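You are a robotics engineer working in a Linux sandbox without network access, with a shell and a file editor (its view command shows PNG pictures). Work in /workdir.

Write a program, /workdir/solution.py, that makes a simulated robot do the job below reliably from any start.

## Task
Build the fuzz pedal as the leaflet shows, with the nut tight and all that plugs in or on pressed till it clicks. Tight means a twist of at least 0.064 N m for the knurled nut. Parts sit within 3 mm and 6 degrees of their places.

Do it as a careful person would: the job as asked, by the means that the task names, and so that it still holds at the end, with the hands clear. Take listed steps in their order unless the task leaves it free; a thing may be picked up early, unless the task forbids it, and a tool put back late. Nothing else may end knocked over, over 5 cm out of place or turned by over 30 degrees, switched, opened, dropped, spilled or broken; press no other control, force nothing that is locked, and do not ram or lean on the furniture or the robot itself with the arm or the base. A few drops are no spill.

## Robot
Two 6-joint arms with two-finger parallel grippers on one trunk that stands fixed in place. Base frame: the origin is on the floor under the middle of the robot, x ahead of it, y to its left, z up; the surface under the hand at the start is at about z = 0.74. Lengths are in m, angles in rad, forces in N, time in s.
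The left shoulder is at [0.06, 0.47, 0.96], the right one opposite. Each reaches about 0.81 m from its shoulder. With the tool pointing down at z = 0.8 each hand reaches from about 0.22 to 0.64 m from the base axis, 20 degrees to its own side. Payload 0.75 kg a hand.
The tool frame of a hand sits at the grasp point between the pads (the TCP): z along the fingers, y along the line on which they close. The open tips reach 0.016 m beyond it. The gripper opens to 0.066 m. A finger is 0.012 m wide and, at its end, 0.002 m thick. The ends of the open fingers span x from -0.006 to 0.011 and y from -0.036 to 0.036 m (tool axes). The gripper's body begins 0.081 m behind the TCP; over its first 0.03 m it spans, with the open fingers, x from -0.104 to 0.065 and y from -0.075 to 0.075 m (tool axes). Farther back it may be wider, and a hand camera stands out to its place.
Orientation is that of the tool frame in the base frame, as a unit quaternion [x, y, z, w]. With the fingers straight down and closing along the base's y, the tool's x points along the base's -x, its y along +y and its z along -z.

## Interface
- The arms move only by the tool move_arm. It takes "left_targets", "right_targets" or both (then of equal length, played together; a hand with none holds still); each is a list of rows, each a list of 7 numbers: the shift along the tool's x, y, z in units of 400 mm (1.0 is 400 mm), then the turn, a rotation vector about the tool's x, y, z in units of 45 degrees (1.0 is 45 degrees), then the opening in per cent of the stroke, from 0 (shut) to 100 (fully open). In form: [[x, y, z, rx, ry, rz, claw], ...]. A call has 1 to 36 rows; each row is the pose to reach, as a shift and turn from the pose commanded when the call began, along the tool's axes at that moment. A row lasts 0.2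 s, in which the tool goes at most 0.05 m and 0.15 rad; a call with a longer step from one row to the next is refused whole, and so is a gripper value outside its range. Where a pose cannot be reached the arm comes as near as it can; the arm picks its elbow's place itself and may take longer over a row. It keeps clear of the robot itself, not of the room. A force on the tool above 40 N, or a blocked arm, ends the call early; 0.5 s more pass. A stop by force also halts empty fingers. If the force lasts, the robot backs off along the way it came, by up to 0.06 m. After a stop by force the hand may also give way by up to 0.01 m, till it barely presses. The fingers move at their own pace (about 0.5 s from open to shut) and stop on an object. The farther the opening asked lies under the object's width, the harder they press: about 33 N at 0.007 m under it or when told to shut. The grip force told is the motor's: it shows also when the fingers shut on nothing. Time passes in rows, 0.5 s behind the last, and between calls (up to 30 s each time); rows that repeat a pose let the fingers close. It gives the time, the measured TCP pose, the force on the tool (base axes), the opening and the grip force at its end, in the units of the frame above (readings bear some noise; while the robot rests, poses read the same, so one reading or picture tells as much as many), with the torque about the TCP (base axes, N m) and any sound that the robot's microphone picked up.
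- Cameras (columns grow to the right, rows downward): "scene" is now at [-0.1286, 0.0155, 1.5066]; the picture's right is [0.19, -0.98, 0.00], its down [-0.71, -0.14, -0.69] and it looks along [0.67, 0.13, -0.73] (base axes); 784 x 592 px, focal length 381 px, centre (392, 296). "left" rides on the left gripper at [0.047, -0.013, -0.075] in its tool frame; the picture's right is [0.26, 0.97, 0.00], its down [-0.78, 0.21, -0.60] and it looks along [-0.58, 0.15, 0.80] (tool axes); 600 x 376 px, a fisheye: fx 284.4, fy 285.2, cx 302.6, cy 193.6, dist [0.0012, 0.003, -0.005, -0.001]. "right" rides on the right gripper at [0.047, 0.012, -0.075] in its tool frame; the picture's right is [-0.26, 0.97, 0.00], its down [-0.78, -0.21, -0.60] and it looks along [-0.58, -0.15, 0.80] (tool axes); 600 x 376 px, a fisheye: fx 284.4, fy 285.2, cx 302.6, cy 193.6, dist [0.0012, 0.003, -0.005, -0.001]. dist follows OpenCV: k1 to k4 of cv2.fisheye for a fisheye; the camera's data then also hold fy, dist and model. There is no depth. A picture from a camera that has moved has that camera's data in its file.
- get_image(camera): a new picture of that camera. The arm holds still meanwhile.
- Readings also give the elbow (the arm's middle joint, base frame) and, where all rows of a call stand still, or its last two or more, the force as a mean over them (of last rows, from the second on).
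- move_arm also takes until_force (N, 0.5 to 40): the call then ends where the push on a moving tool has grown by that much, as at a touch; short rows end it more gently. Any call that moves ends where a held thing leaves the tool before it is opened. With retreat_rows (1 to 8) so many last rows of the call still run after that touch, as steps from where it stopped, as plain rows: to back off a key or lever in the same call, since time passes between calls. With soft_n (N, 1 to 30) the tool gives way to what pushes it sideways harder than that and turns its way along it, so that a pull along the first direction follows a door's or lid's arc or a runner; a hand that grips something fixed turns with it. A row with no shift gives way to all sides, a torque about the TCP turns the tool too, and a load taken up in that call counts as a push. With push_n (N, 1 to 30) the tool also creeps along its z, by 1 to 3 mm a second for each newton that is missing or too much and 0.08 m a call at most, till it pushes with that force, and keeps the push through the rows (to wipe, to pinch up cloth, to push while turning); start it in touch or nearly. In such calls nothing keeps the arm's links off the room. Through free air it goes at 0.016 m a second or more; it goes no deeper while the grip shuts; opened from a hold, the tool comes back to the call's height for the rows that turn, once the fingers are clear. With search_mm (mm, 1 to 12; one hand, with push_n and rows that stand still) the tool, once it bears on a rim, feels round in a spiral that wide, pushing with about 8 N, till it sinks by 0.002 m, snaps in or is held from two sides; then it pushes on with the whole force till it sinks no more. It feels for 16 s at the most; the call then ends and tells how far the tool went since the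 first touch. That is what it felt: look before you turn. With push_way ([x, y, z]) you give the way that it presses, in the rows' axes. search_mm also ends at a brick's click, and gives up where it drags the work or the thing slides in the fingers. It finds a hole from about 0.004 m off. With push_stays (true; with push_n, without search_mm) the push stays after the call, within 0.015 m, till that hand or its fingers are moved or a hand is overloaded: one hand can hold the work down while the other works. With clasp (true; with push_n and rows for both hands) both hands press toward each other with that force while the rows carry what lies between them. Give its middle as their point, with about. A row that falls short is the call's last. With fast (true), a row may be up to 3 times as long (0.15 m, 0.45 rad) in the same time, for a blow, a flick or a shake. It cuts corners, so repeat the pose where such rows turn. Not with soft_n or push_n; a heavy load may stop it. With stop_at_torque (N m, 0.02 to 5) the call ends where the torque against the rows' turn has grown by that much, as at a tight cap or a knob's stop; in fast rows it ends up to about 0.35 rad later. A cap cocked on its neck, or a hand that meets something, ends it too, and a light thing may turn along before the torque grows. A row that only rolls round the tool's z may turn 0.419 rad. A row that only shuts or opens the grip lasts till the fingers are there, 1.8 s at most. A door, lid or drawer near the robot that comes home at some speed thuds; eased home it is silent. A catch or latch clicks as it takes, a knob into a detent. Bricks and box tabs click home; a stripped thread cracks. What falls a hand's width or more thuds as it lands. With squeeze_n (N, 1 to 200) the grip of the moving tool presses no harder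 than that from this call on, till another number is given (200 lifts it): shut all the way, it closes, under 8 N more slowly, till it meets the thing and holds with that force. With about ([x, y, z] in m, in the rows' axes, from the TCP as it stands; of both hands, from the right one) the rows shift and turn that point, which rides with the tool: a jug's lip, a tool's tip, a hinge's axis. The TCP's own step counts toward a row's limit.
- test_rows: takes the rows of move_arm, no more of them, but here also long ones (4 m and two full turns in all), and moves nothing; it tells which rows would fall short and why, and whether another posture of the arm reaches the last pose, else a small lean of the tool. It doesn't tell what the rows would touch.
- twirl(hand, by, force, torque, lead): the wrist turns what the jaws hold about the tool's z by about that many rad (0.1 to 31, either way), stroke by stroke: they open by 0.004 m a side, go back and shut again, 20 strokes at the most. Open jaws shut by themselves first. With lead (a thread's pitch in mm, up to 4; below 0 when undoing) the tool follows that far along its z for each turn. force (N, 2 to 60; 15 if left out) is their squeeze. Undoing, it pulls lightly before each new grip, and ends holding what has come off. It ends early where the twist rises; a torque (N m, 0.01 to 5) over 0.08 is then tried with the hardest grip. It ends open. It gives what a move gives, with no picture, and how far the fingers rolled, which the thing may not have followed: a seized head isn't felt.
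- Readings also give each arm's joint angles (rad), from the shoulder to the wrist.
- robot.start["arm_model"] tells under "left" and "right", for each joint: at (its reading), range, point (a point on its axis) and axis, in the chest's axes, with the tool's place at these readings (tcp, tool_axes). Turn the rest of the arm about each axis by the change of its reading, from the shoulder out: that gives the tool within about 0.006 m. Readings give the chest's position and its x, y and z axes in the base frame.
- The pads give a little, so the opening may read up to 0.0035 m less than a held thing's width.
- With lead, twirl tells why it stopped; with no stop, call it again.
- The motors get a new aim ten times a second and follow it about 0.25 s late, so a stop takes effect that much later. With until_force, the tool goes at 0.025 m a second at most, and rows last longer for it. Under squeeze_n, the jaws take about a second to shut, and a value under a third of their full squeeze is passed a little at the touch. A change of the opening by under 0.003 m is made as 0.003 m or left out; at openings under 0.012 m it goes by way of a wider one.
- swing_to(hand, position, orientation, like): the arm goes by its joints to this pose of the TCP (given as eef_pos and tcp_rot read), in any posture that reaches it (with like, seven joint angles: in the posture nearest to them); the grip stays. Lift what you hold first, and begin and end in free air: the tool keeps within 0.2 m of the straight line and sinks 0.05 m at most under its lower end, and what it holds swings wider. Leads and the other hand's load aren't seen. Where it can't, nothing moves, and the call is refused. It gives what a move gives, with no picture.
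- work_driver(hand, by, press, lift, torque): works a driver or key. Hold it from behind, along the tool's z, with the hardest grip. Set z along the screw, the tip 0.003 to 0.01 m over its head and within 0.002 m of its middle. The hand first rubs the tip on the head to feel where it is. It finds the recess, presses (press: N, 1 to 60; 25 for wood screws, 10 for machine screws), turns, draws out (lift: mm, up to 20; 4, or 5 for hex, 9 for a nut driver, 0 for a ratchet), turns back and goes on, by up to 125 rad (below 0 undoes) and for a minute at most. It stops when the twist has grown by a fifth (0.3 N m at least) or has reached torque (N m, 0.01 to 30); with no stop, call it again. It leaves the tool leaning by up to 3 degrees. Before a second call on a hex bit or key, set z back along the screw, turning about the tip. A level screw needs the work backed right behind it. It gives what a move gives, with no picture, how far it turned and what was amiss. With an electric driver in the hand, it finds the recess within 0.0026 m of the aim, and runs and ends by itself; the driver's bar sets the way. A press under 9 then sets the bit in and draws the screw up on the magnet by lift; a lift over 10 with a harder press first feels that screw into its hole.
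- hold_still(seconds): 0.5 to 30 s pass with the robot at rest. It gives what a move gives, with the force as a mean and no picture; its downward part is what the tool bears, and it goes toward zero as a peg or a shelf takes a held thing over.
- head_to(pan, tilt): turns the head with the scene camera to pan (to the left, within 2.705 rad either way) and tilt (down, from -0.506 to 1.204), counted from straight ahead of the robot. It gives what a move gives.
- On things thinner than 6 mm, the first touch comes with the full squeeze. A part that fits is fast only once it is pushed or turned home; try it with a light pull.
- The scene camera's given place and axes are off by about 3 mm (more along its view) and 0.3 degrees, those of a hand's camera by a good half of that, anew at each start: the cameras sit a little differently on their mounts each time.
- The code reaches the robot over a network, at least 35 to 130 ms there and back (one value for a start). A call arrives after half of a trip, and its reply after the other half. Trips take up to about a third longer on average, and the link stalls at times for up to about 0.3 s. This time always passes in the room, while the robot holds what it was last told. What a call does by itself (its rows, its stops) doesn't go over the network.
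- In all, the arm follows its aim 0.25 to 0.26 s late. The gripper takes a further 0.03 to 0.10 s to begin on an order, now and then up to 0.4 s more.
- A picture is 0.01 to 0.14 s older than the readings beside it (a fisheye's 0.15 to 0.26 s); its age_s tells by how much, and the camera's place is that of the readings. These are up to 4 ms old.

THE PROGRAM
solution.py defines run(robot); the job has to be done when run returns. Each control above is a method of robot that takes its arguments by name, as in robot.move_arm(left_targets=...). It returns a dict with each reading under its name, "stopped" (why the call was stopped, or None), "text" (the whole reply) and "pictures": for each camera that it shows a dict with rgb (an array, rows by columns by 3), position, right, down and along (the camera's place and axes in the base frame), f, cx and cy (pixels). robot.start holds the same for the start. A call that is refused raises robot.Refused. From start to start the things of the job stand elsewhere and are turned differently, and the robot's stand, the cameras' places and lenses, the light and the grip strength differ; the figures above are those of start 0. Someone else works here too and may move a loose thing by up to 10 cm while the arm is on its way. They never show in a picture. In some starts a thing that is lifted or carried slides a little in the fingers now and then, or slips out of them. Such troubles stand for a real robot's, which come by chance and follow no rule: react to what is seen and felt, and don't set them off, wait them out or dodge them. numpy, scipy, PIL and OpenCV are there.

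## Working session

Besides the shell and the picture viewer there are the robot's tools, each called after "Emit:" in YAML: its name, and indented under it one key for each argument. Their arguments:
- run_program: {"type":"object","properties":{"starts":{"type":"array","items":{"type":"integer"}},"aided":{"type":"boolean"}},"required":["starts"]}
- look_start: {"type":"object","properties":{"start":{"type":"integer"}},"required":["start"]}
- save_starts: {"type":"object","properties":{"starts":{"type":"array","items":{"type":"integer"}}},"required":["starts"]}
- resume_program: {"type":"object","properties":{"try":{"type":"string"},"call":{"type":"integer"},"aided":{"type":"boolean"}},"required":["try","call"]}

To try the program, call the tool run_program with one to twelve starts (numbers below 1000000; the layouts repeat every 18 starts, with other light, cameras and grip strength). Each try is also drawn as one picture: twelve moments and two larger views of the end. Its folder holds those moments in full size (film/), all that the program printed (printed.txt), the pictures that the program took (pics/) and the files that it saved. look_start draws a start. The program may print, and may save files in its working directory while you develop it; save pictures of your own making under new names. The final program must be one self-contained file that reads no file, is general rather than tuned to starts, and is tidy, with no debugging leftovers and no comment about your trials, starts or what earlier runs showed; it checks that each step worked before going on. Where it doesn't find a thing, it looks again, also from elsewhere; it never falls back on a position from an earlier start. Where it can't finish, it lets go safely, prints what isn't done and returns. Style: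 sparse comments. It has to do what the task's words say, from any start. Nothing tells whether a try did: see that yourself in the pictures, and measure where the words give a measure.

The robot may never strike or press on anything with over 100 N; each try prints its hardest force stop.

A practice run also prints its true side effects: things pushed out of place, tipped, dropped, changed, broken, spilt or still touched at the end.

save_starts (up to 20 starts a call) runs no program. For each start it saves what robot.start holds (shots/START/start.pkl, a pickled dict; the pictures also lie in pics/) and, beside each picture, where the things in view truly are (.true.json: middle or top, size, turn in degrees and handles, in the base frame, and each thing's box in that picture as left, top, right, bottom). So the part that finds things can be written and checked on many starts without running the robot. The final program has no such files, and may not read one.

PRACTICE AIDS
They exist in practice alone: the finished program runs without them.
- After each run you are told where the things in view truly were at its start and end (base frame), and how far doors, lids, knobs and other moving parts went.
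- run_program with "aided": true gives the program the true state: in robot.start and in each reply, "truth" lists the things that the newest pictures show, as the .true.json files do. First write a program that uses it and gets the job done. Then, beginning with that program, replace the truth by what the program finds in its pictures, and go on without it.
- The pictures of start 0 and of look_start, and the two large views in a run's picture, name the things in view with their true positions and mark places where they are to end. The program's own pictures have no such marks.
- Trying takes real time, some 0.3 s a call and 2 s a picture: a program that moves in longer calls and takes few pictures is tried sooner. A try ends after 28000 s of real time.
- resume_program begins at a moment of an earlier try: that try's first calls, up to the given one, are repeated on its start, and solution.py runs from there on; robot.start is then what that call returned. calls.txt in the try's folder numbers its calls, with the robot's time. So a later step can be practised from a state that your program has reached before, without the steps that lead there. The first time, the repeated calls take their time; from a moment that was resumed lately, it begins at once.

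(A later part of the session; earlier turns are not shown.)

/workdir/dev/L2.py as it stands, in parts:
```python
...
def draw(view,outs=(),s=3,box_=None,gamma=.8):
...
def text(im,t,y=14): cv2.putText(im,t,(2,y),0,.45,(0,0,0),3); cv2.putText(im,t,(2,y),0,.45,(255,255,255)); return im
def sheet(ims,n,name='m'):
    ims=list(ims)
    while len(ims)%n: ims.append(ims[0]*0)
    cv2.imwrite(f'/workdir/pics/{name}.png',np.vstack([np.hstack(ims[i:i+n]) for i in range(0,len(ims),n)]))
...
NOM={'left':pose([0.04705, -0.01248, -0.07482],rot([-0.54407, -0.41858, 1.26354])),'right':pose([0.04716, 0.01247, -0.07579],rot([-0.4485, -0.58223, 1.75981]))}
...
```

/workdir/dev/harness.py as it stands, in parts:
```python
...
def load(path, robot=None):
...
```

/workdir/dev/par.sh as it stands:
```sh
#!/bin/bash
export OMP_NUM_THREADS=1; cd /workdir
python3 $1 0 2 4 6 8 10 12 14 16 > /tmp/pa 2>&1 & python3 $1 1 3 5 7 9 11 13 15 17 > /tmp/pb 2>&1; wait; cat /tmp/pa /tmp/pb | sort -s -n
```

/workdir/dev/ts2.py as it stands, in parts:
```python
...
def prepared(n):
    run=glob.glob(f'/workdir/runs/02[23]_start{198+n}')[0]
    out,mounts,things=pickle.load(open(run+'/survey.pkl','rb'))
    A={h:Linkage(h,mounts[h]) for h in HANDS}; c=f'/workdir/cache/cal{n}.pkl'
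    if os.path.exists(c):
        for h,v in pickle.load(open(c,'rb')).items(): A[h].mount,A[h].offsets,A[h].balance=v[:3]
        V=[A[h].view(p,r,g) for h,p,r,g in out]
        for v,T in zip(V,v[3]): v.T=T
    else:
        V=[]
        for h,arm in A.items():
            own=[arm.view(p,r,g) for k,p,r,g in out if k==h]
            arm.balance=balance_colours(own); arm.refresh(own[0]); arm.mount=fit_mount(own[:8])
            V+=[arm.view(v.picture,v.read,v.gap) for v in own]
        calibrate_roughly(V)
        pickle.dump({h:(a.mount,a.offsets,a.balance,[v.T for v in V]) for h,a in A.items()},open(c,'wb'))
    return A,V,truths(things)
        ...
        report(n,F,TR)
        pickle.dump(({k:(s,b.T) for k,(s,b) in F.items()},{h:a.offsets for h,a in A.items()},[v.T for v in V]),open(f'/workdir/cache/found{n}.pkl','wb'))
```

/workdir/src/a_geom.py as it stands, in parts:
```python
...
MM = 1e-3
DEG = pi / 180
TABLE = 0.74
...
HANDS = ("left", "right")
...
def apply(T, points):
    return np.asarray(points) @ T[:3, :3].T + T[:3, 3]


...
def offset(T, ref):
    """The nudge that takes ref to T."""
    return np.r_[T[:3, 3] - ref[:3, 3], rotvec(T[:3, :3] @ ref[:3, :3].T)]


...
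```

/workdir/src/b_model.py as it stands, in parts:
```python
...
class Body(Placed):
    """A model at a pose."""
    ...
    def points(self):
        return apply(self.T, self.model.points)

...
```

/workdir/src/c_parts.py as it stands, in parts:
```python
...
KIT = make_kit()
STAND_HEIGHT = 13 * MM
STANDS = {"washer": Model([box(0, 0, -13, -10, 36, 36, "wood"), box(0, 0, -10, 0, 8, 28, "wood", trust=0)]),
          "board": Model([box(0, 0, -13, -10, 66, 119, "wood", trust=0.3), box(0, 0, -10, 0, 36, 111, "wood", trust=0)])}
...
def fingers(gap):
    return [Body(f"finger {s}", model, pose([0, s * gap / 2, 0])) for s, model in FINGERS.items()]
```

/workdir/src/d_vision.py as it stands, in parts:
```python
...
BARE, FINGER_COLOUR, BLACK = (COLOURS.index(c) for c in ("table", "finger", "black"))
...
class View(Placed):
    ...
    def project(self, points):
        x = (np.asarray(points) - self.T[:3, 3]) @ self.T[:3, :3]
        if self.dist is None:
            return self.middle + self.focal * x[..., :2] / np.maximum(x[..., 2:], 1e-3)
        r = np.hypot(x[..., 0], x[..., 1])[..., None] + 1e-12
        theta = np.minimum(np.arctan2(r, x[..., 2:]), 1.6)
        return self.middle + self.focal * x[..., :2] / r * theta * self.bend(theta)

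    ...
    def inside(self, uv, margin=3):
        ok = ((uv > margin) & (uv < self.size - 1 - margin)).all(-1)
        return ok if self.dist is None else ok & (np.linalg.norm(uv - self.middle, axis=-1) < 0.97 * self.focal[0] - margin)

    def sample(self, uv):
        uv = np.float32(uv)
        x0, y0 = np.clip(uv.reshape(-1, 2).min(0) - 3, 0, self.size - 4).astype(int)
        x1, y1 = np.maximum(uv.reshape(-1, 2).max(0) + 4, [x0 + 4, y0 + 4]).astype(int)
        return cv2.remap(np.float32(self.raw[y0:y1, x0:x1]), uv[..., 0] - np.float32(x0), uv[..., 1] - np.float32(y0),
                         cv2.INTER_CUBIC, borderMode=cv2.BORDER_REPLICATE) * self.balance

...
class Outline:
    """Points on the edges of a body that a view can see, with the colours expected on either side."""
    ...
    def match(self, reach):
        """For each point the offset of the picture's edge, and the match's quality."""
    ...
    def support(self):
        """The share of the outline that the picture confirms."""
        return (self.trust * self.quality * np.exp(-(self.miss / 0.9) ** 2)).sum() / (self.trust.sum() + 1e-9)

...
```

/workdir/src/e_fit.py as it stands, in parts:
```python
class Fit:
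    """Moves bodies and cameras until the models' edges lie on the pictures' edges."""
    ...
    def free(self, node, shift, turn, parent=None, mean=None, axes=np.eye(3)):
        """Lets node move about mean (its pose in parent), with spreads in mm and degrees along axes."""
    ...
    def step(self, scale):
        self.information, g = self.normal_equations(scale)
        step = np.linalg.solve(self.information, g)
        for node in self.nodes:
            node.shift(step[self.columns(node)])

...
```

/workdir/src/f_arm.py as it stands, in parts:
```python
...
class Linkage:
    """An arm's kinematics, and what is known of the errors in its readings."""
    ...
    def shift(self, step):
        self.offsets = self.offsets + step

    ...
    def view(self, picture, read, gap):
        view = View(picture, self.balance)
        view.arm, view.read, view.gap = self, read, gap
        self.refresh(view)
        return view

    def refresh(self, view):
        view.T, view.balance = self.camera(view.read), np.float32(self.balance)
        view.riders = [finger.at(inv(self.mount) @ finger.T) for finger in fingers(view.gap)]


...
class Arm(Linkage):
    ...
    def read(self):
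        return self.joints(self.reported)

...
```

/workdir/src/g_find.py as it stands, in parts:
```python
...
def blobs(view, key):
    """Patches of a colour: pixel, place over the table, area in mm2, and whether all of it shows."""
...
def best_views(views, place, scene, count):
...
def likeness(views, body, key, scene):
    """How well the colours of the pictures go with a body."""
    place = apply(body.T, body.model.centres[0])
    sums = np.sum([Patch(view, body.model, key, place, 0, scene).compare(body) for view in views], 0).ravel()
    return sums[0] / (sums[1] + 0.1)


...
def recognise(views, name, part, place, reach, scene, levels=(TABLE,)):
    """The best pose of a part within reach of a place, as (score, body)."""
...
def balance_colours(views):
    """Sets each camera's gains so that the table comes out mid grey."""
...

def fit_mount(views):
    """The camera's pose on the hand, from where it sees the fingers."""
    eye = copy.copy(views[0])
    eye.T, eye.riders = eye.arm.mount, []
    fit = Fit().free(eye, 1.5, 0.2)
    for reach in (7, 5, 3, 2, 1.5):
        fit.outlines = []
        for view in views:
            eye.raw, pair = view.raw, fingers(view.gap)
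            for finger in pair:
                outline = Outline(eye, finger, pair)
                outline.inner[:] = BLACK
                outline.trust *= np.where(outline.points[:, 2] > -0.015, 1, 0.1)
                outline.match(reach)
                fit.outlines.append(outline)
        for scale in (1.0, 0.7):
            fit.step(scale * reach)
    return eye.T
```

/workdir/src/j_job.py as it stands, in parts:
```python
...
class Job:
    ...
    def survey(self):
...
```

```bash
cd /workdir && cat > dev/d1.py <<'E'
exec(open('/workdir/dev/ts2.py').read().split("if __name__")[0])
ims=[]
for a in sys.argv[1:]:
    n,*ks=map(int,a.split(','))
    A,V,TR=prepared(n); print(n,[(a.offsets*1000).round() for a in A.values()],[a.balance for a in A.values()],[(a.mount[:3,3]*1000).round(1) for a in A.values()])
    for k in ks:
        v=V[k]; im=draw(v,[],1,None,1)
        for name,T in TR:
            uv=v.project(apply(T,KIT[name].model.centre))
            if v.inside(uv): cv2.circle(im,tuple(int(x) for x in uv),2,(255,0,255),-1)
        ims.append(text(im,f'{n} {k}'))
sheet(ims,3)
E
python3 dev/d1.py 6,4,6,19 8,4,17,19 15,4,17,19
```

```text
6 [array([ -1.,  60., -50.,  50.,  95.,  42.]), array([ 52.,  20., -19., -45., -11., -43.])] [array([0.83, 0.94, 1.08]), array([0.69, 1.05, 1.43])] [array([ 55.4, -16.1, -68.5]), array([ 46.7,  13.3, -76.9])]
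8 [array([-10.,   2.,  -3.,  -7., -18., -14.]), array([-22., -32.,  21.,  34., -47., -33.])] [array([0.87, 0.92, 1.01]), array([0.81, 0.84, 0.92])] [array([ 48.3, -10.6, -75.4]), array([ 42.7,  10.9, -79.5])]
15 [array([ 16.,  -5.,   7., -19.,   1.,  26.]), array([-2., 11., -9., -1., 42., 11.])] [array([0.74, 0.78, 0.87]), array([0.72, 0.74, 0.83])] [array([ 47.8,  -8.7, -70.8]), array([ 47. ,  12.1, -74.7])]
```

View /workdir/pics/m.png

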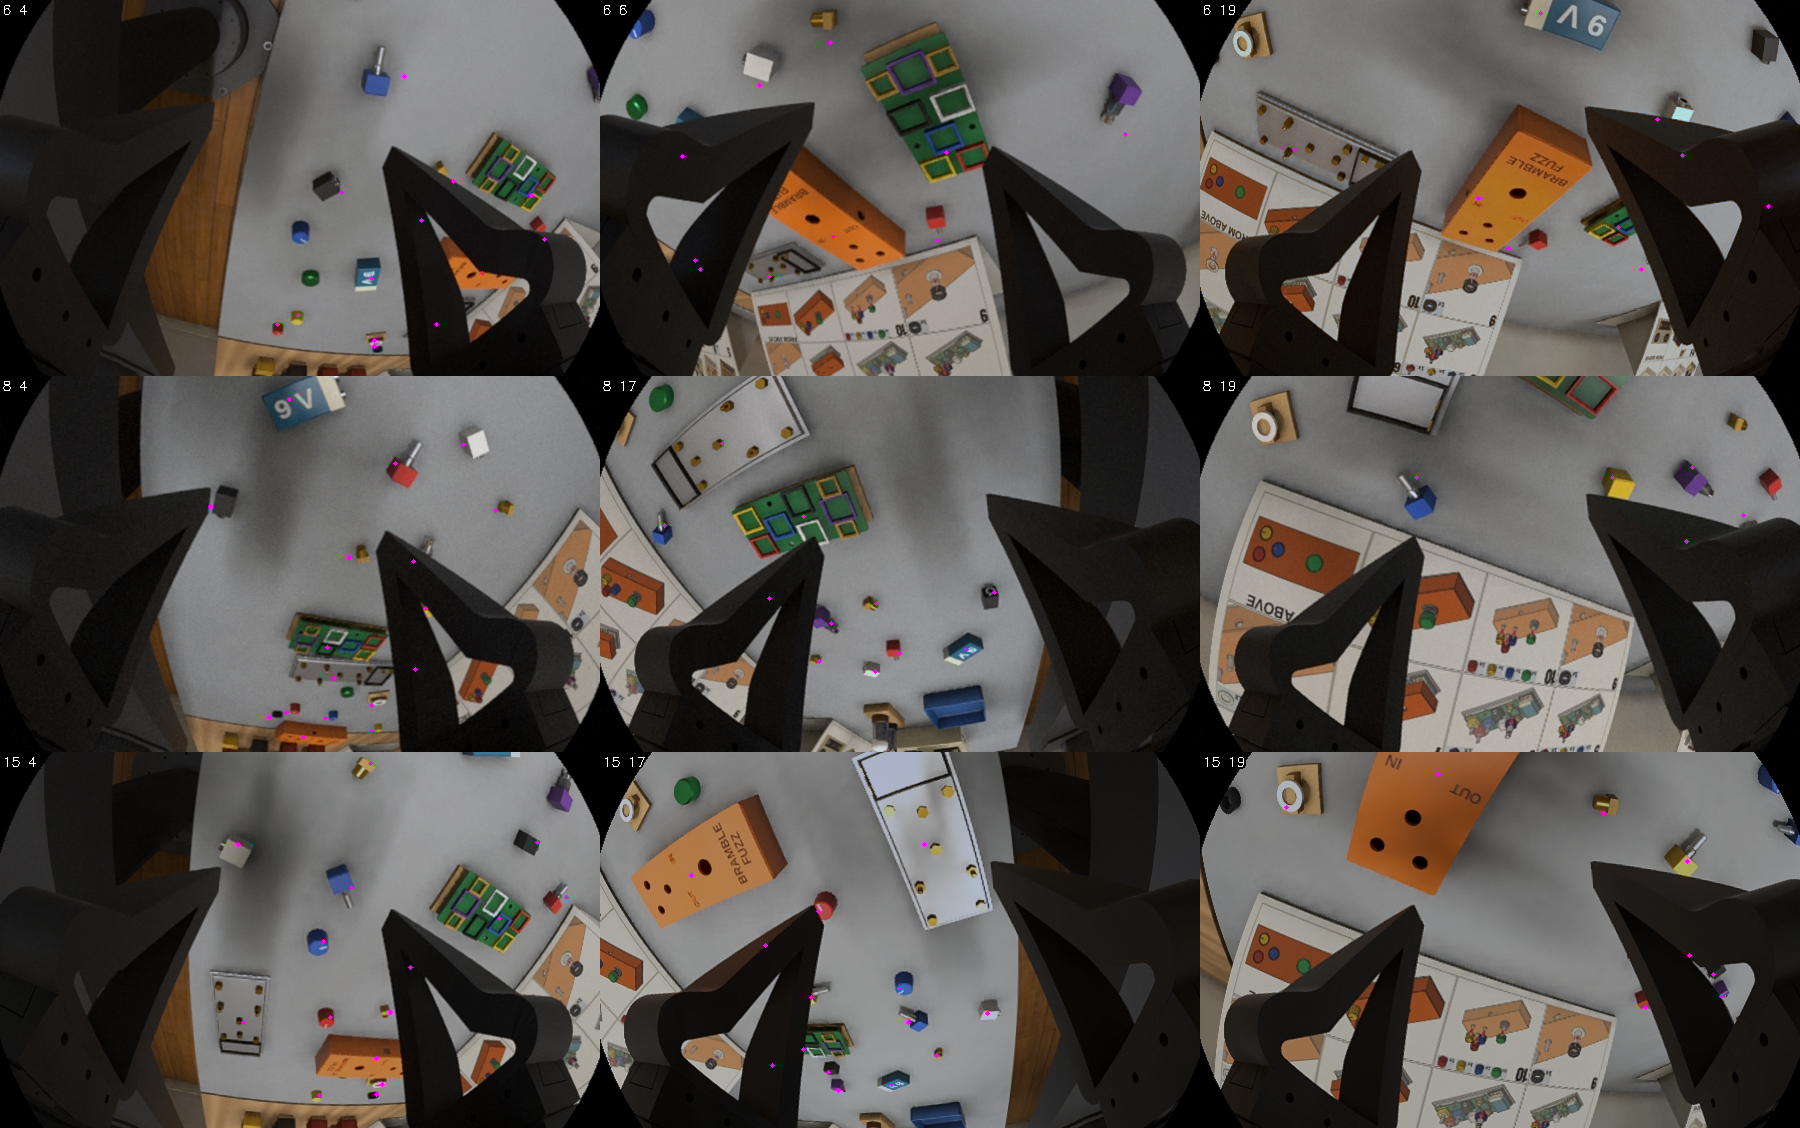

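```bash
cd /workdir && cat > dev/d2.py <<'E'
exec(open('/workdir/dev/ts2.py').read().split("if __name__")[0])
for n in range(18):
    run=glob.glob(f'/workdir/runs/02[23]_start{198+n}')[0]
    out,mounts,things=pickle.load(open(run+'/survey.pkl','rb'))
    A,V,TR=prepared(n)
    print(n,*[f"{h[0]} given {(offset(mounts[h],NOM[h])*np.repeat([1e3,1/DEG],3)).round(1)} fit-given {(offset(A[h].mount,mounts[h])*np.repeat([1e3,1/DEG],3)).round(1)}" for h in HANDS], round(out[0][3],4), round(out[0][1]['f'],1))
ims=[]
for a in sys.argv[1:]:
    n,*ks=map(int,a.split(','))
    A,V,TR=prepared(n)
    for k in ks:
        v=copy.copy(V[k]); v.T,v.riders=v.arm.mount,[]; pair=fingers(v.gap)
        O=[Outline(v,f,pair) for f in pair]
        for o in O: o.inner[:]=BLACK; o.match(1.5)
        ims.append(text(draw(v,O,1.5,None,.5)[80:480],f'{n} {k}'))
sheet(ims,2)
E
python3 dev/d2.py 6,4,6 8,17,19 15,4,6
```

```text
0 l given [ 0.2 -0.7 -0.1 -0.1 -0.  -0. ] fit-given [-0.4 -0.1  3.5 -0.2 -0.1 -0. ] r given [ 0.9 -0.4  0.2 -0.1 -0.   0. ] fit-given [-1.3 -0.7  0.6  0.3 -0.   0. ] 0.066 284.4
1 l given [-0.5  0.1 -0.3  0.1  0.1  0. ] fit-given [ 1.1  1.8  2.8  0.2 -0.1  1.3] r given [-0.2 -0.4 -0.2  0.1  0.  -0. ] fit-given [ 0.6 -0.8  1.8  0.2 -0.2  0. ] 0.066 284.4
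2 l given [ 0.6  0.7 -0.   0.2 -0.1 -0.1] fit-given [-1.  -1.4  0.  -0.2  0.  -0.2] r given [-0.2  0.7 -0.   0.1 -0.1 -0. ] fit-given [ 0.1 -3.7  0.6 -0.7 -0.3 -1.6] 0.0661 284.4
3 l given [ 0.   0.8 -0.2 -0.   0.  -0. ] fit-given [-0.4  2.4  5.3  0.4 -0.2  1.4] r given [-0.3  0.6 -0.1 -0.  -0.1 -0. ] fit-given [ 2.3 -0.3  1.9  0.2 -0.1  0.2] 0.066 284.4
4 l given [ 0.9 -0.3  0.2 -0.   0.  -0. ] fit-given [ 1.9  0.7 -1.9 -0.2 -0.2  0. ] r given [ 1.1  0.3 -0.1  0.  -0.  -0.1] fit-given [-0.7 -0.2  2.6 -0.1 -0.1  0.2] 0.066 284.4
5 l given [ 0.5 -1.1  0.1 -0.1  0.1 -0. ] fit-given [-1.1  1.1 -1.4 -0.  -0.2 -0.3] r given [ 0.9 -0.1 -0.3  0.   0.1  0. ] fit-given [ 0.2 -0.4 -0.9  0.  -0.2  0.2] 0.066 284.4
6 l given [ 0.5 -0.9  0.5 -0.   0.   0.1] fit-given [ 7.8 -2.7  5.8 -3.  -6.7  0.5] r given [ 0.7 -0.3  0.1  0.1 -0.1  0.1] fit-given [-1.2  1.2 -1.3 -0.  -0.  -0. ] 0.066 284.4
7 l given [ 0.6  0.6 -0.1  0.1  0.   0.1] fit-given [-2.5 -0.1  0.4 -0.1  0.   0. ] r given [-0.2  0.8 -0.1 -0.   0.   0.1] fit-given [ 1.6 -0.2  1.2  0.2  0.1 -0.1] 0.0661 284.4
8 l given [-1.  -0.2  0.1  0.   0.1 -0. ] fit-given [ 2.2  2.  -0.6 -0.1 -0.1 -0.2] r given [-0.3 -0.4  0.2  0.   0.   0. ] fit-given [-4.2 -1.2 -3.9 -2.1  3.7  1.7] 0.0659 284.4
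9 l given [ 0.4  0.4 -0.1 -0.2 -0.   0. ] fit-given [ 2.6  0.4 -2.6 -0.  -0.  -0.1] r given [-0.1  0.5  0.  -0.1  0.   0. ] fit-given [-3.1  0.1  4.5  0.1 -0.1  0.1] 0.066 284.4
10 l given [ 0.4 -0.4 -0.1 -0.   0.1 -0.1] fit-given [-2.2 -1.4  0.7 -0.  -0.2 -0.1] r given [ 0.5 -0.2  0.3  0.   0.1 -0. ] fit-given [-1.1  1.3  3.9  0.2 -0.1  0. ] 0.066 284.4
11 l given [-0.4  0.2 -0.5  0.   0.1  0.1] fit-given [ 1.5 -1.4 -1.6 -0.1  0.1 -0.2] r given [-0.6 -0.3 -0.  -0.1  0.1  0. ] fit-given [ 0.8  0.6  0.   0.1 -0.2  0.1] 0.0661 284.4
12 l given [ 0.2 -0.8  0.2  0.2 -0.   0. ] fit-given [-0.1  3.1  0.4  0.4 -0.3  1.7] r given [ 0.8 -0.4 -0.1  0.1 -0.  -0.1] fit-given [-1.   0.3  5.5 -0.1 -0.2  0.2] 0.0659 284.4
13 l given [ 0.4 -0.8  0.1  0.1 -0.1  0. ] fit-given [ 0.2  1.6 -4.  -0.1 -0.   0. ] r given [ 0.9 -0.5 -0.   0.1 -0.1 -0. ] fit-given [-3.  -0.8  2.6  0.  -0.  -0. ] 0.066 284.4
14 l given [0.7 0.9 0.1 0.1 0.1 0. ] fit-given [-1.2 -2.2  2.3 -0.4 -0.2  0.1] r given [-0.2  0.6  0.   0.   0.  -0.1] fit-given [ 2.5  1.2 -1.1  0.1 -0.   0.2] 0.066 284.4
15 l given [ 0.7  0.8  0.2  0.1 -0.   0. ] fit-given [ 0.1  2.9  3.8  0.4 -0.   1.5] r given [ 0.4  0.8 -0.2 -0.  -0.   0. ] fit-given [-0.6 -1.2  1.4  0.3 -0.  -0. ] 0.0659 284.4
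16 l given [-1.  -0.5  0.1  0.   0.2  0.1] fit-given [ 0.1  1.5  2.6 -0.1 -0.2 -0.1] r given [-0.3 -1.1 -0.3 -0.   0.2  0. ] fit-given [ 1.4  1.5 -0.1  0.  -0.3  0.1] 0.066 284.4
17 l given [-0.9  0.6 -0.   0.1 -0.  -0. ] fit-given [-0.7 -1.3  1.2 -0.2 -0.1  0. ] r given [-1.1 -0.3  0.3  0.  -0.1 -0. ] fit-given [ 2.   0.4  0.9 -0.   0.   0.2] 0.066 284.4
```

View /workdir/pics/m.png

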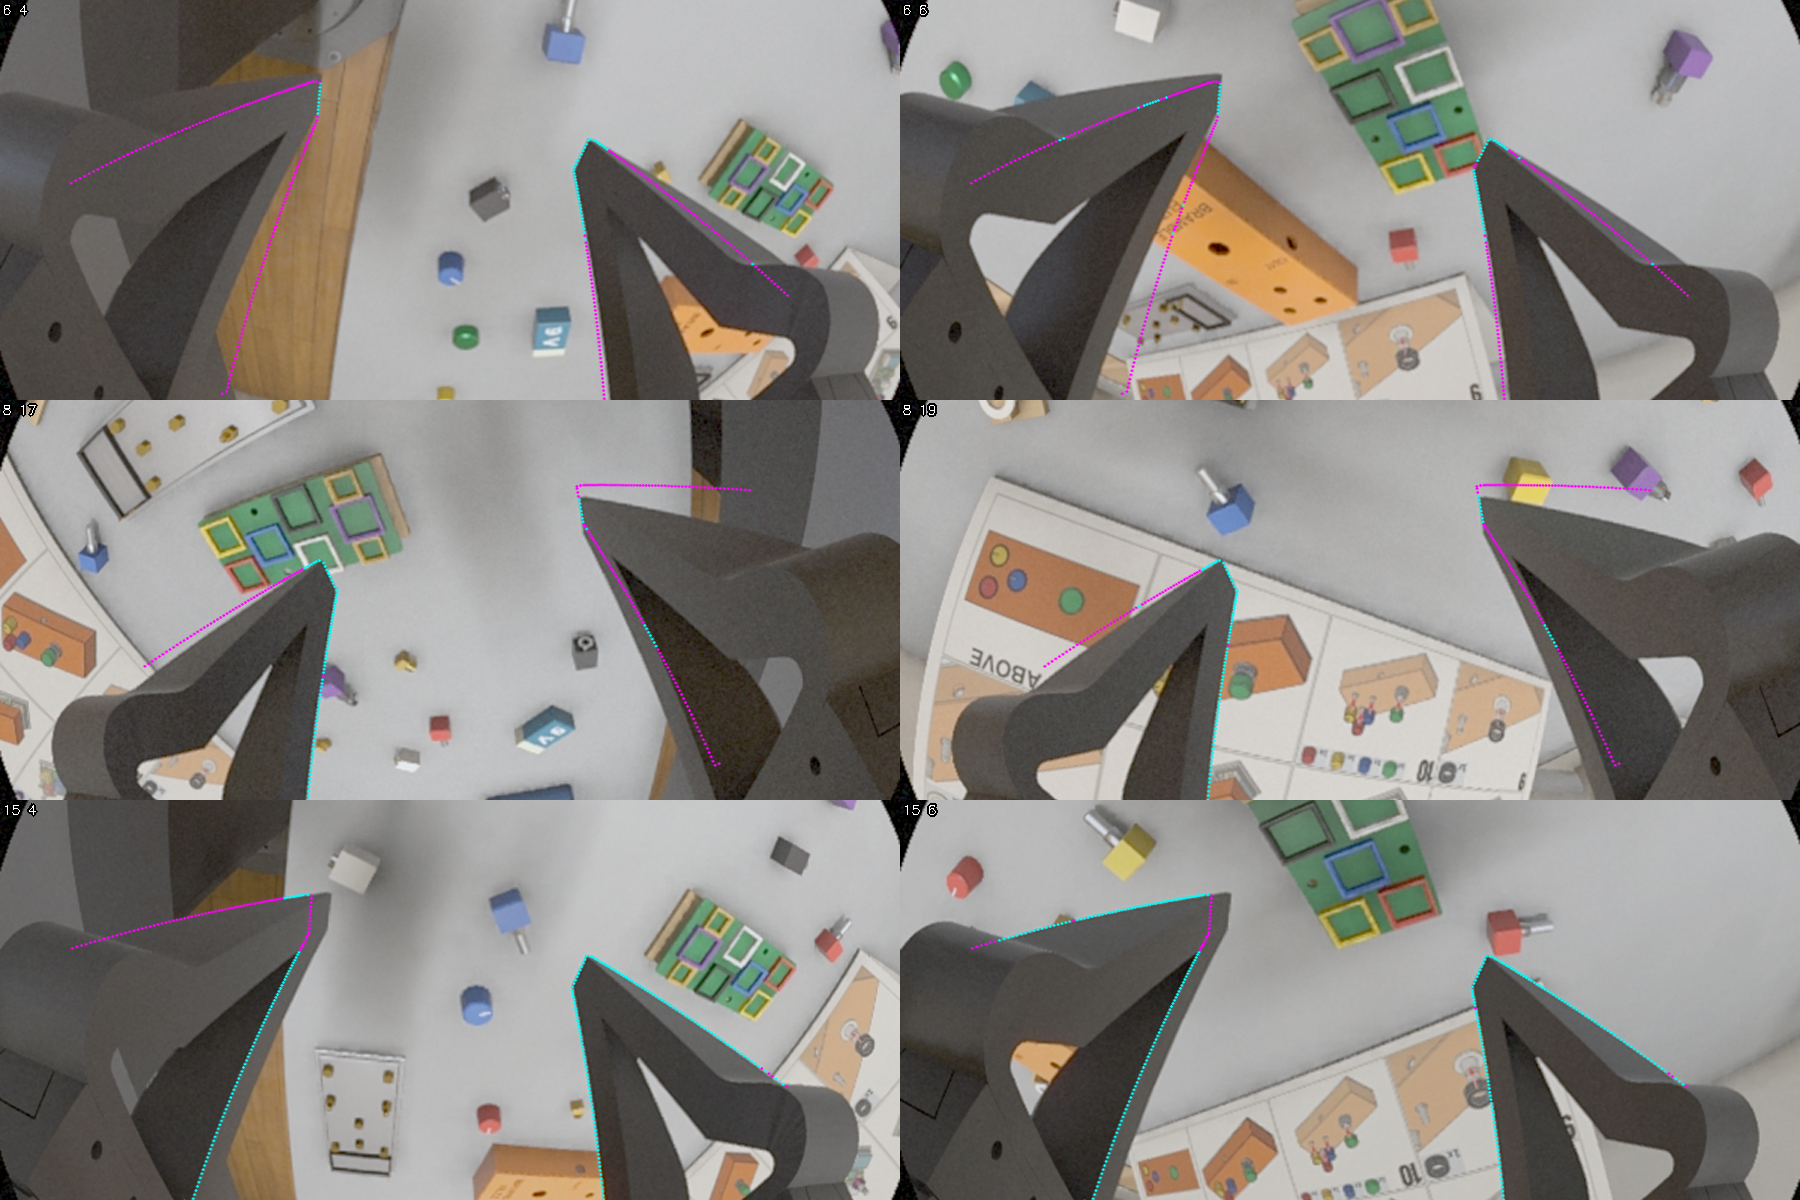

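```bash
cd /workdir && python3 - <<'E'
s=open('src/g_find.py').read()
a=s.index("def fit_mount(views):")
s=s[:a]+'''def fit_mount(views):
    """The camera's pose on the hand, from where it sees the fingers in all these views."""
    eye, pair = copy.copy(views[0]), fingers(views[0].gap)
    eye.T, eye.riders = eye.arm.mount, []
    eye.raw = np.sort([view.raw for view in views], axis=0)[len(views) // 2:-2].mean(0)
    fit = Fit().free(eye, 2.5, 0.2)
    steps = np.arange(-8, 8.1, 0.8) * MM
    shifts = np.stack(np.meshgrid(steps, steps, steps), -1).reshape(-1, 3)
    contrast = 0
    for finger in pair:
        outline = Outline(eye, finger, pair, spacing=6)
        uv = eye.project(apply(finger.T, outline.points) - shifts[:, None])
        contrast += (eye.sample(uv + 3 * outline.normal) - eye.sample(uv - 3 * outline.normal)).mean((1, 2))
    eye.shift(np.r_[shifts[contrast.argmax()], 0, 0, 0])
    for reach in (4, 3, 2, 1.5):
        fit.outlines = [Outline(eye, finger, pair, spacing=1.5) for finger in pair]
        for outline in fit.outlines:
            outline.inner[:] = BLACK
            outline.trust *= np.where(outline.points[:, 2] > -0.015, 1, 0.1)
            outline.match(reach)
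        for scale in (1.0, 0.7):
            fit.step(scale * reach)
    return eye.T
'''
open('src/g_find.py','w').write(s)
E
sed -i 's/fit_mount(own\[:8\])/fit_mount(own)/' src/j_job.py dev/ts2.py
cat > dev/d3.py <<'E'
exec(open('/workdir/dev/ts2.py').read().split("if __name__")[0])
for n in map(int,sys.argv[1:]):
    run=glob.glob(f'/workdir/runs/02[23]_start{198+n}')[0]
    out,mounts,things=pickle.load(open(run+'/survey.pkl','rb')); o=[]
    for h in HANDS:
        arm=Linkage(h,mounts[h]); own=[arm.view(p,r,g) for k,p,r,g in out if k==h]
        arm.balance=balance_colours(own); arm.refresh(own[0]); T=fit_mount(own)
        v=copy.copy(own[6]); v.T,v.riders=T,[]; pair=fingers(v.gap); O=[Outline(v,f,pair) for f in pair]
        for q in O: q.inner[:]=BLACK; q.match(1.5)
        o.append(f"{(offset(T,mounts[h])*np.repeat([1e3,1/DEG],3)).round(1)} {np.array([q.support() for q in O])}")
    print(n,*o)
E
time dev/par.sh dev/d3.py
```

```text
0 [-0.3 -0.   3.5 -0.1 -0.1  0. ] [0.87 0.94] [-1.2 -0.9  0.6  0.2 -0.  -0.1] [0.9  0.89]
1 [ 2.8 -2.9 -3.5 -0.2 -0.1 -0. ] [0.92 0.92] [ 0.6 -0.8  1.8  0.1 -0.1  0. ] [0.85 0.85]
2 [-0.9 -1.3  0.1 -0.1  0.  -0.1] [0.74 0.89] [-2.9 -2.5  3.4 -0.  -0.1  0.3] [0.89 0.81]
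3 [ 1.3 -2.6 -1.2 -0.  -0.1  0. ] [0.82 0.93] [ 2.3 -0.5  1.9  0.1 -0.1  0.1] [0.9  0.75]
4 [ 1.9  0.8 -1.9 -0.2 -0.2  0.1] [0.84 0.95] [-0.8 -0.3  2.6 -0.1 -0.1  0.2] [0.81 0.81]
5 [-1.1  1.2 -1.4  0.  -0.2 -0.2] [0.87 0.84] [ 0.2 -0.5 -0.9  0.  -0.1  0.1] [0.92 0.8 ]
6 [-2.7  1.7 -0.9 -0.2 -0.2  0. ] [0.84 0.93] [-1.2  1.2 -1.2 -0.  -0.  -0.1] [0.68 0.62]
7 [-2.5  0.   0.5 -0.1  0.   0. ] [0.83 0.9 ] [ 1.6 -0.3  1.2  0.2  0.2 -0.1] [0.93 0.83]
8 [ 2.2  2.1 -0.6 -0.1 -0.1 -0.1] [0.8  0.93] [ 3.7  1.6 -0.3  0.1 -0.1  0.1] [0.85 0.91]
9 [ 2.6  0.5 -2.5 -0.  -0.  -0.1] [0.9  0.93] [-3.1 -0.1  4.4  0.1 -0.1  0. ] [0.88 0.93]
10 [-2.2 -1.3  0.7 -0.  -0.2 -0.1] [0.83 0.93] [-1.1  1.2  3.8  0.2 -0.1 -0. ] [0.83 0.78]
11 [ 1.5 -1.2 -1.6 -0.   0.1 -0.2] [0.75 0.91] [ 0.8  0.4  0.1  0.1 -0.1  0. ] [0.9 0.9]
12 [-3.4  2.1  3.4 -0.3  0.  -0.2] [0.84 0.95] [-1.   0.2  5.5 -0.2 -0.2  0.1] [0.83 0.95]
13 [ 0.2  1.7 -3.9 -0.1 -0.   0. ] [0.82 0.93] [-3.  -0.8  2.6  0.  -0.  -0. ] [0.8  0.91]
14 [-1.2 -2.   2.3 -0.3 -0.1  0.1] [0.85 0.93] [ 2.5  1.  -1.1  0.1 -0.   0.2] [0.83 0.95]
15 [ 1.9 -2.1 -2.7 -0.   0.1  0. ] [0.93 0.92] [-0.6 -1.3  1.4  0.2 -0.  -0. ] [0.82 0.91]
16 [ 0.1  1.6  2.6 -0.  -0.2 -0.1] [0.77 0.93] [ 1.4  1.4 -0.1 -0.  -0.3  0. ] [0.78 0.86]
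17 [-0.7 -1.2  1.3 -0.2 -0.1  0.1] [0.92 0.93] [ 2.   0.3  0.9 -0.   0.   0.2] [0.91 0.89]
real	0m9.027s
user	0m17.114s
sys	0m0.646s
```

```bash
cd /workdir && rm cache/cal*.pkl; time dev/par.sh dev/ts2.py
```

```text
0 cap 0.65 (no truth); black jack 0.68 BAD [-0.  3.  0.] 0 -180 | low: battery 0.42
1 cap 0.64 (no truth); blue knob MISSING | low: transistor 2 0.34, white jack 0.44
2 cap 0.57 (no truth); yellow knob MISSING | low: washer 0.43
3 base 0.65 BAD [ 5. -1. -0.] 0 1; nut 0.78 BAD [4. 1. 0.] 0 0; cap 0.64 (no truth); yellow knob MISSING; red knob MISSING | low: washer 0.45
4 cap 0.59 (no truth); red knob MISSING | low: 
5 cap 0.68 (no truth) | low: battery 0.40
6 washer 0.40 BAD [4. 1. 0.] 0 0; nut 0.47 BAD [ 5.  1. -0.] 0 0; cap 0.44 (no truth); blue knob 0.56 (no truth); yellow knob MISSING | low: white jack 0.41
7  | low: washer 0.43, transistor 2 0.40
8 cover MISSING; cap 0.68 (no truth); red knob MISSING | low: washer 0.43
9 switch 0.37 BAD [-6.  0. -0.] 0 0; cap 0.66 (no truth) | low: washer 0.41
10 cap 0.72 (no truth); white jack 0.32 BAD [11.  6.  0.] 0 8; red knob MISSING | low: washer 0.45
11 washer 0.38 BAD [-5.  1.  0.] 0 0 | low: 
12 cap 0.29 BAD [1. 4. 4.] 90 0; blue pot 0.35 BAD [ 156. -294.    0.] 5 0; blue knob 0.60 BAD [-157.  293.    0.] 92 0 | low: washer 0.43, white jack 0.38
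13 transistor 1 0.64 BAD [3. 3. 0.] 2 0; blue pot MISSING; blue knob 0.66 BAD [-33. 207.   1.] 93 0 | low: 
14 washer MISSING; cap 0.65 (no truth); black jack 0.63 BAD [ 0.  1. -0.] 1 180 | low: switch 0.40
15 battery MISSING; washer 0.40 BAD [-3.  4.  0.] 0 0; cap 0.69 (no truth); white jack 0.35 BAD [ 1. -1.  1.] 0 -159 | low: switch 0.45
16 cap 0.75 (no truth); yellow knob MISSING | low: switch 0.39, nut 0.41
17 cap 0.73 (no truth); red pot MISSING; red knob 0.68 BAD [164. 504.   1.] 92 0 | low: washer 0.45, transistor 2 0.32
real	6m56.420s
user	13m10.265s
sys	0m1.015s
```

```bash
cd /workdir && cat > dev/d4.py <<'E'
exec(open('/workdir/dev/ts2.py').read().split("if __name__")[0])
ims=[]
for a in sys.argv[1:]:
    n,name=a.split(','); n=int(n); name=name.replace('_',' ')
    A,V,TR=prepared(n); F=pickle.load(open(f'/workdir/cache/found{n}.pkl','rb'))[0]
    part=KIT[name]; T=[T for k,T in TR if k==name][0]; c=apply(T,part.model.centres[0])
    scene=[Body(k,KIT[k].model,t) for k,(s,t) in F.items() if np.linalg.norm(t[:3,3]-c)>.03 and k!=name]
    seeds=[(i,round(area)) for i,v in enumerate(V) for uv,place,area,_ in blobs(v,part.key) if np.linalg.norm(place-c)<max(.02,part.model.radius)]
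    ch=best_views(V,c,scene,3); o=[]
    for nm in [k for k in KIT if KIT[k].key==part.key]:
        s,b=recognise(ch,nm,KIT[nm],c,.06 if part.model.radius>.04 else .01,scene,(TABLE+STAND_HEIGHT,TABLE) if nm in STANDS else (TABLE,))
        if b: o.append(f'{nm} {s:.2f} up {b.T[2,2]:.1f} like {likeness(ch,b,part.key,scene):.2f} d {((b.centre-c)*1e3).round()}')
        if nm==name: keep=b
    print(a,c,'seeds',seeds,'|',' | '.join(o))
    for v in (ch*3)[:3]:
        O=[Outline(v,keep,scene)] if keep else []
        for q in O:
            if len(q.uv): q.match(1.5)
        ims.append(text(draw(v,O,3 if part.model.radius<.04 else 1,(v.project(c),200,200)),f'{a} v{V.index(v)}'))
sheet(ims,9)
E
python3 dev/d4.py 2,yellow_knob 3,red_knob 4,red_knob 16,yellow_knob 13,blue_pot 17,red_pot 12,blue_knob 8,cover 9,switch 10,white_jack 14,washer 11,washer 15,battery 15,white_jack 12,cap 0,black_jack 16,nut 6,washer
```

```text
2,yellow_knob [ 0.58 -0.05  0.75] seeds [(2, 393), (5, 388), (6, 379), (15, 243), (17, 273), (18, 368), (19, 370), (20, 389)] | yellow pot 0.44 up -0.0 like 0.44 d [ 9.  8. -0.] | yellow knob 0.75 up 1.0 like 0.85 d [-0.  5. -0.]
3,red_knob [ 0.46 -0.35  0.75] seeds [(14, 342), (15, 379), (22, 303), (23, 360), (24, 387), (25, 358)] | red pot 0.39 up -0.0 like 0.41 d [-9.  3. -0.] | red knob 0.82 up 1.0 like 0.87 d [ 1.  5. -0.]
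4,red_knob [ 0.39 -0.28  0.75] seeds [(14, 353), (15, 379), (16, 257), (20, 372), (23, 351), (24, 336)] | red pot 0.39 up -0.0 like 0.39 d [-15.  -0.  -0.] | red knob 0.82 up 1.0 like 0.88 d [-5.  0. -0.]
16,yellow_knob [ 0.55 -0.15  0.75] seeds [(5, 348), (14, 369), (16, 291), (17, 312), (18, 369), (19, 362), (20, 373), (21, 324), (23, 375), (25, 393)] | yellow pot 0.33 up -0.0 like 0.33 d [-9. -3. -0.] | yellow knob 0.74 up 1.0 like 0.82 d [ 1. -0. -0.]
13,blue_pot [0.26 0.13 0.75] seeds [(0, 324), (3, 337), (4, 290), (7, 8), (11, 362), (17, 296)] | blue pot 0.65 up 0.0 like 0.64 d [-10.  -7.  -0.] | blue knob 0.65 up -0.1 like 0.78 d [ 0. -5.  1.]
17,red_pot [0.49 0.17 0.75] seeds [(0, 221), (1, 342), (2, 254), (3, 393), (4, 391), (5, 358), (6, 356), (7, 385), (10, 320), (12, 365), (18, 369)] | red pot 0.62 up 0.0 like 0.58 d [8. 5. 0.] | red knob 0.68 up -0.0 like 0.76 d [-2.  5.  1.]
12,blue_knob [ 0.62 -0.22  0.75] seeds [(6, 297), (15, 263), (18, 326), (19, 342), (21, 316), (22, 307), (25, 319)] | blue pot 0.34 up 0.0 like 0.27 d [ 5. -2. -0.] | blue knob 0.58 up 1.0 like 0.55 d [-5.  2. -0.]
8,cover [ 0.46 -0.44  0.76] seeds [(13, 12682), (14, 19247), (22, 22602), (23, 31934), (24, 205), (25, 24400)] | cover 0.54 up 1.0 like 0.51 d [ 2.  1. -1.]
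9,switch [0.57 0.08 0.75] seeds [(2, 351), (3, 48), (4, 341), (5, 284), (6, 323), (7, 315), (8, 231), (10, 96), (12, 125), (18, 169), (19, 166)] | switch 0.37 up -0.1 like 0.26 d [-15. -12.  -3.]
10,white_jack [ 0.56 -0.07  0.75] seeds [(5, 216), (15, 39), (16, 67), (17, 234), (18, 252), (20, 268), (21, 60), (21, 8), (23, 168)] | white jack 0.33 up 1.0 like 0.48 d [ 5.  8. -0.]
14,washer [ 0.51 -0.26  0.75] seeds [(14, 326), (15, 314), (18, 159), (21, 34), (22, 126), (24, 241), (25, 142)] | white jack 0.31 up 0.0 like 0.35 d [-6. -5. -3.]
11,washer [ 0.65 -0.07  0.75] seeds [(5, 267), (15, 263), (19, 194), (20, 204)] | white jack 0.26 up 1.0 like 0.20 d [-10.   4.  -6.]
15,battery [0.41 0.23 0.75] seeds [(0, 581), (1, 764), (2, 591), (3, 8), (3, 8), (4, 72), (7, 143), (9, 688), (10, 197), (11, 21), (11, 65), (11, 9)] | 
15,white_jack [0.26 0.09 0.75] seeds [(0, 224), (11, 276), (17, 191)] | white jack 0.35 up 1.0 like 0.42 d [-5. -3. -0.]
12,cap [ 0.33 -0.35  0.75] seeds [(13, 194), (15, 207), (16, 348), (24, 333), (25, 230)] | cap 0.30 up -0.0 like 0.11 d [-3.  6.  4.]
0,black_jack [0.61 0.18 0.75] seeds [(2, 426), (5, 426), (6, 436), (7, 450), (8, 442), (9, 21), (10, 139), (12, 467), (19, 420)] | nut 0.47 up 1.0 like 0.65 d [ 1. -3. -3.] | black jack 0.68 up 1.0 like 0.69 d [-2. -1. -0.]
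16,nut [ 0.37 -0.27  0.74] seeds [(13, 276), (14, 350), (15, 370), (16, 63), (20, 395), (23, 321), (24, 353)] | nut 0.41 up 1.0 like 0.33 d [2. 1. 0.] | black jack 0.26 up 1.0 like 0.25 d [2. 4. 4.]
6,washer [ 0.55 -0.27  0.75] seeds [(15, 311), (18, 257), (21, 296), (22, 290), (23, 272), (24, 201), (25, 331)] | washer 0.40 up 1.0 like 0.14 d [ 3.  5. -1.] | white jack 0.33 up 0.0 like 0.35 d [ 3.  4. -3.]
```

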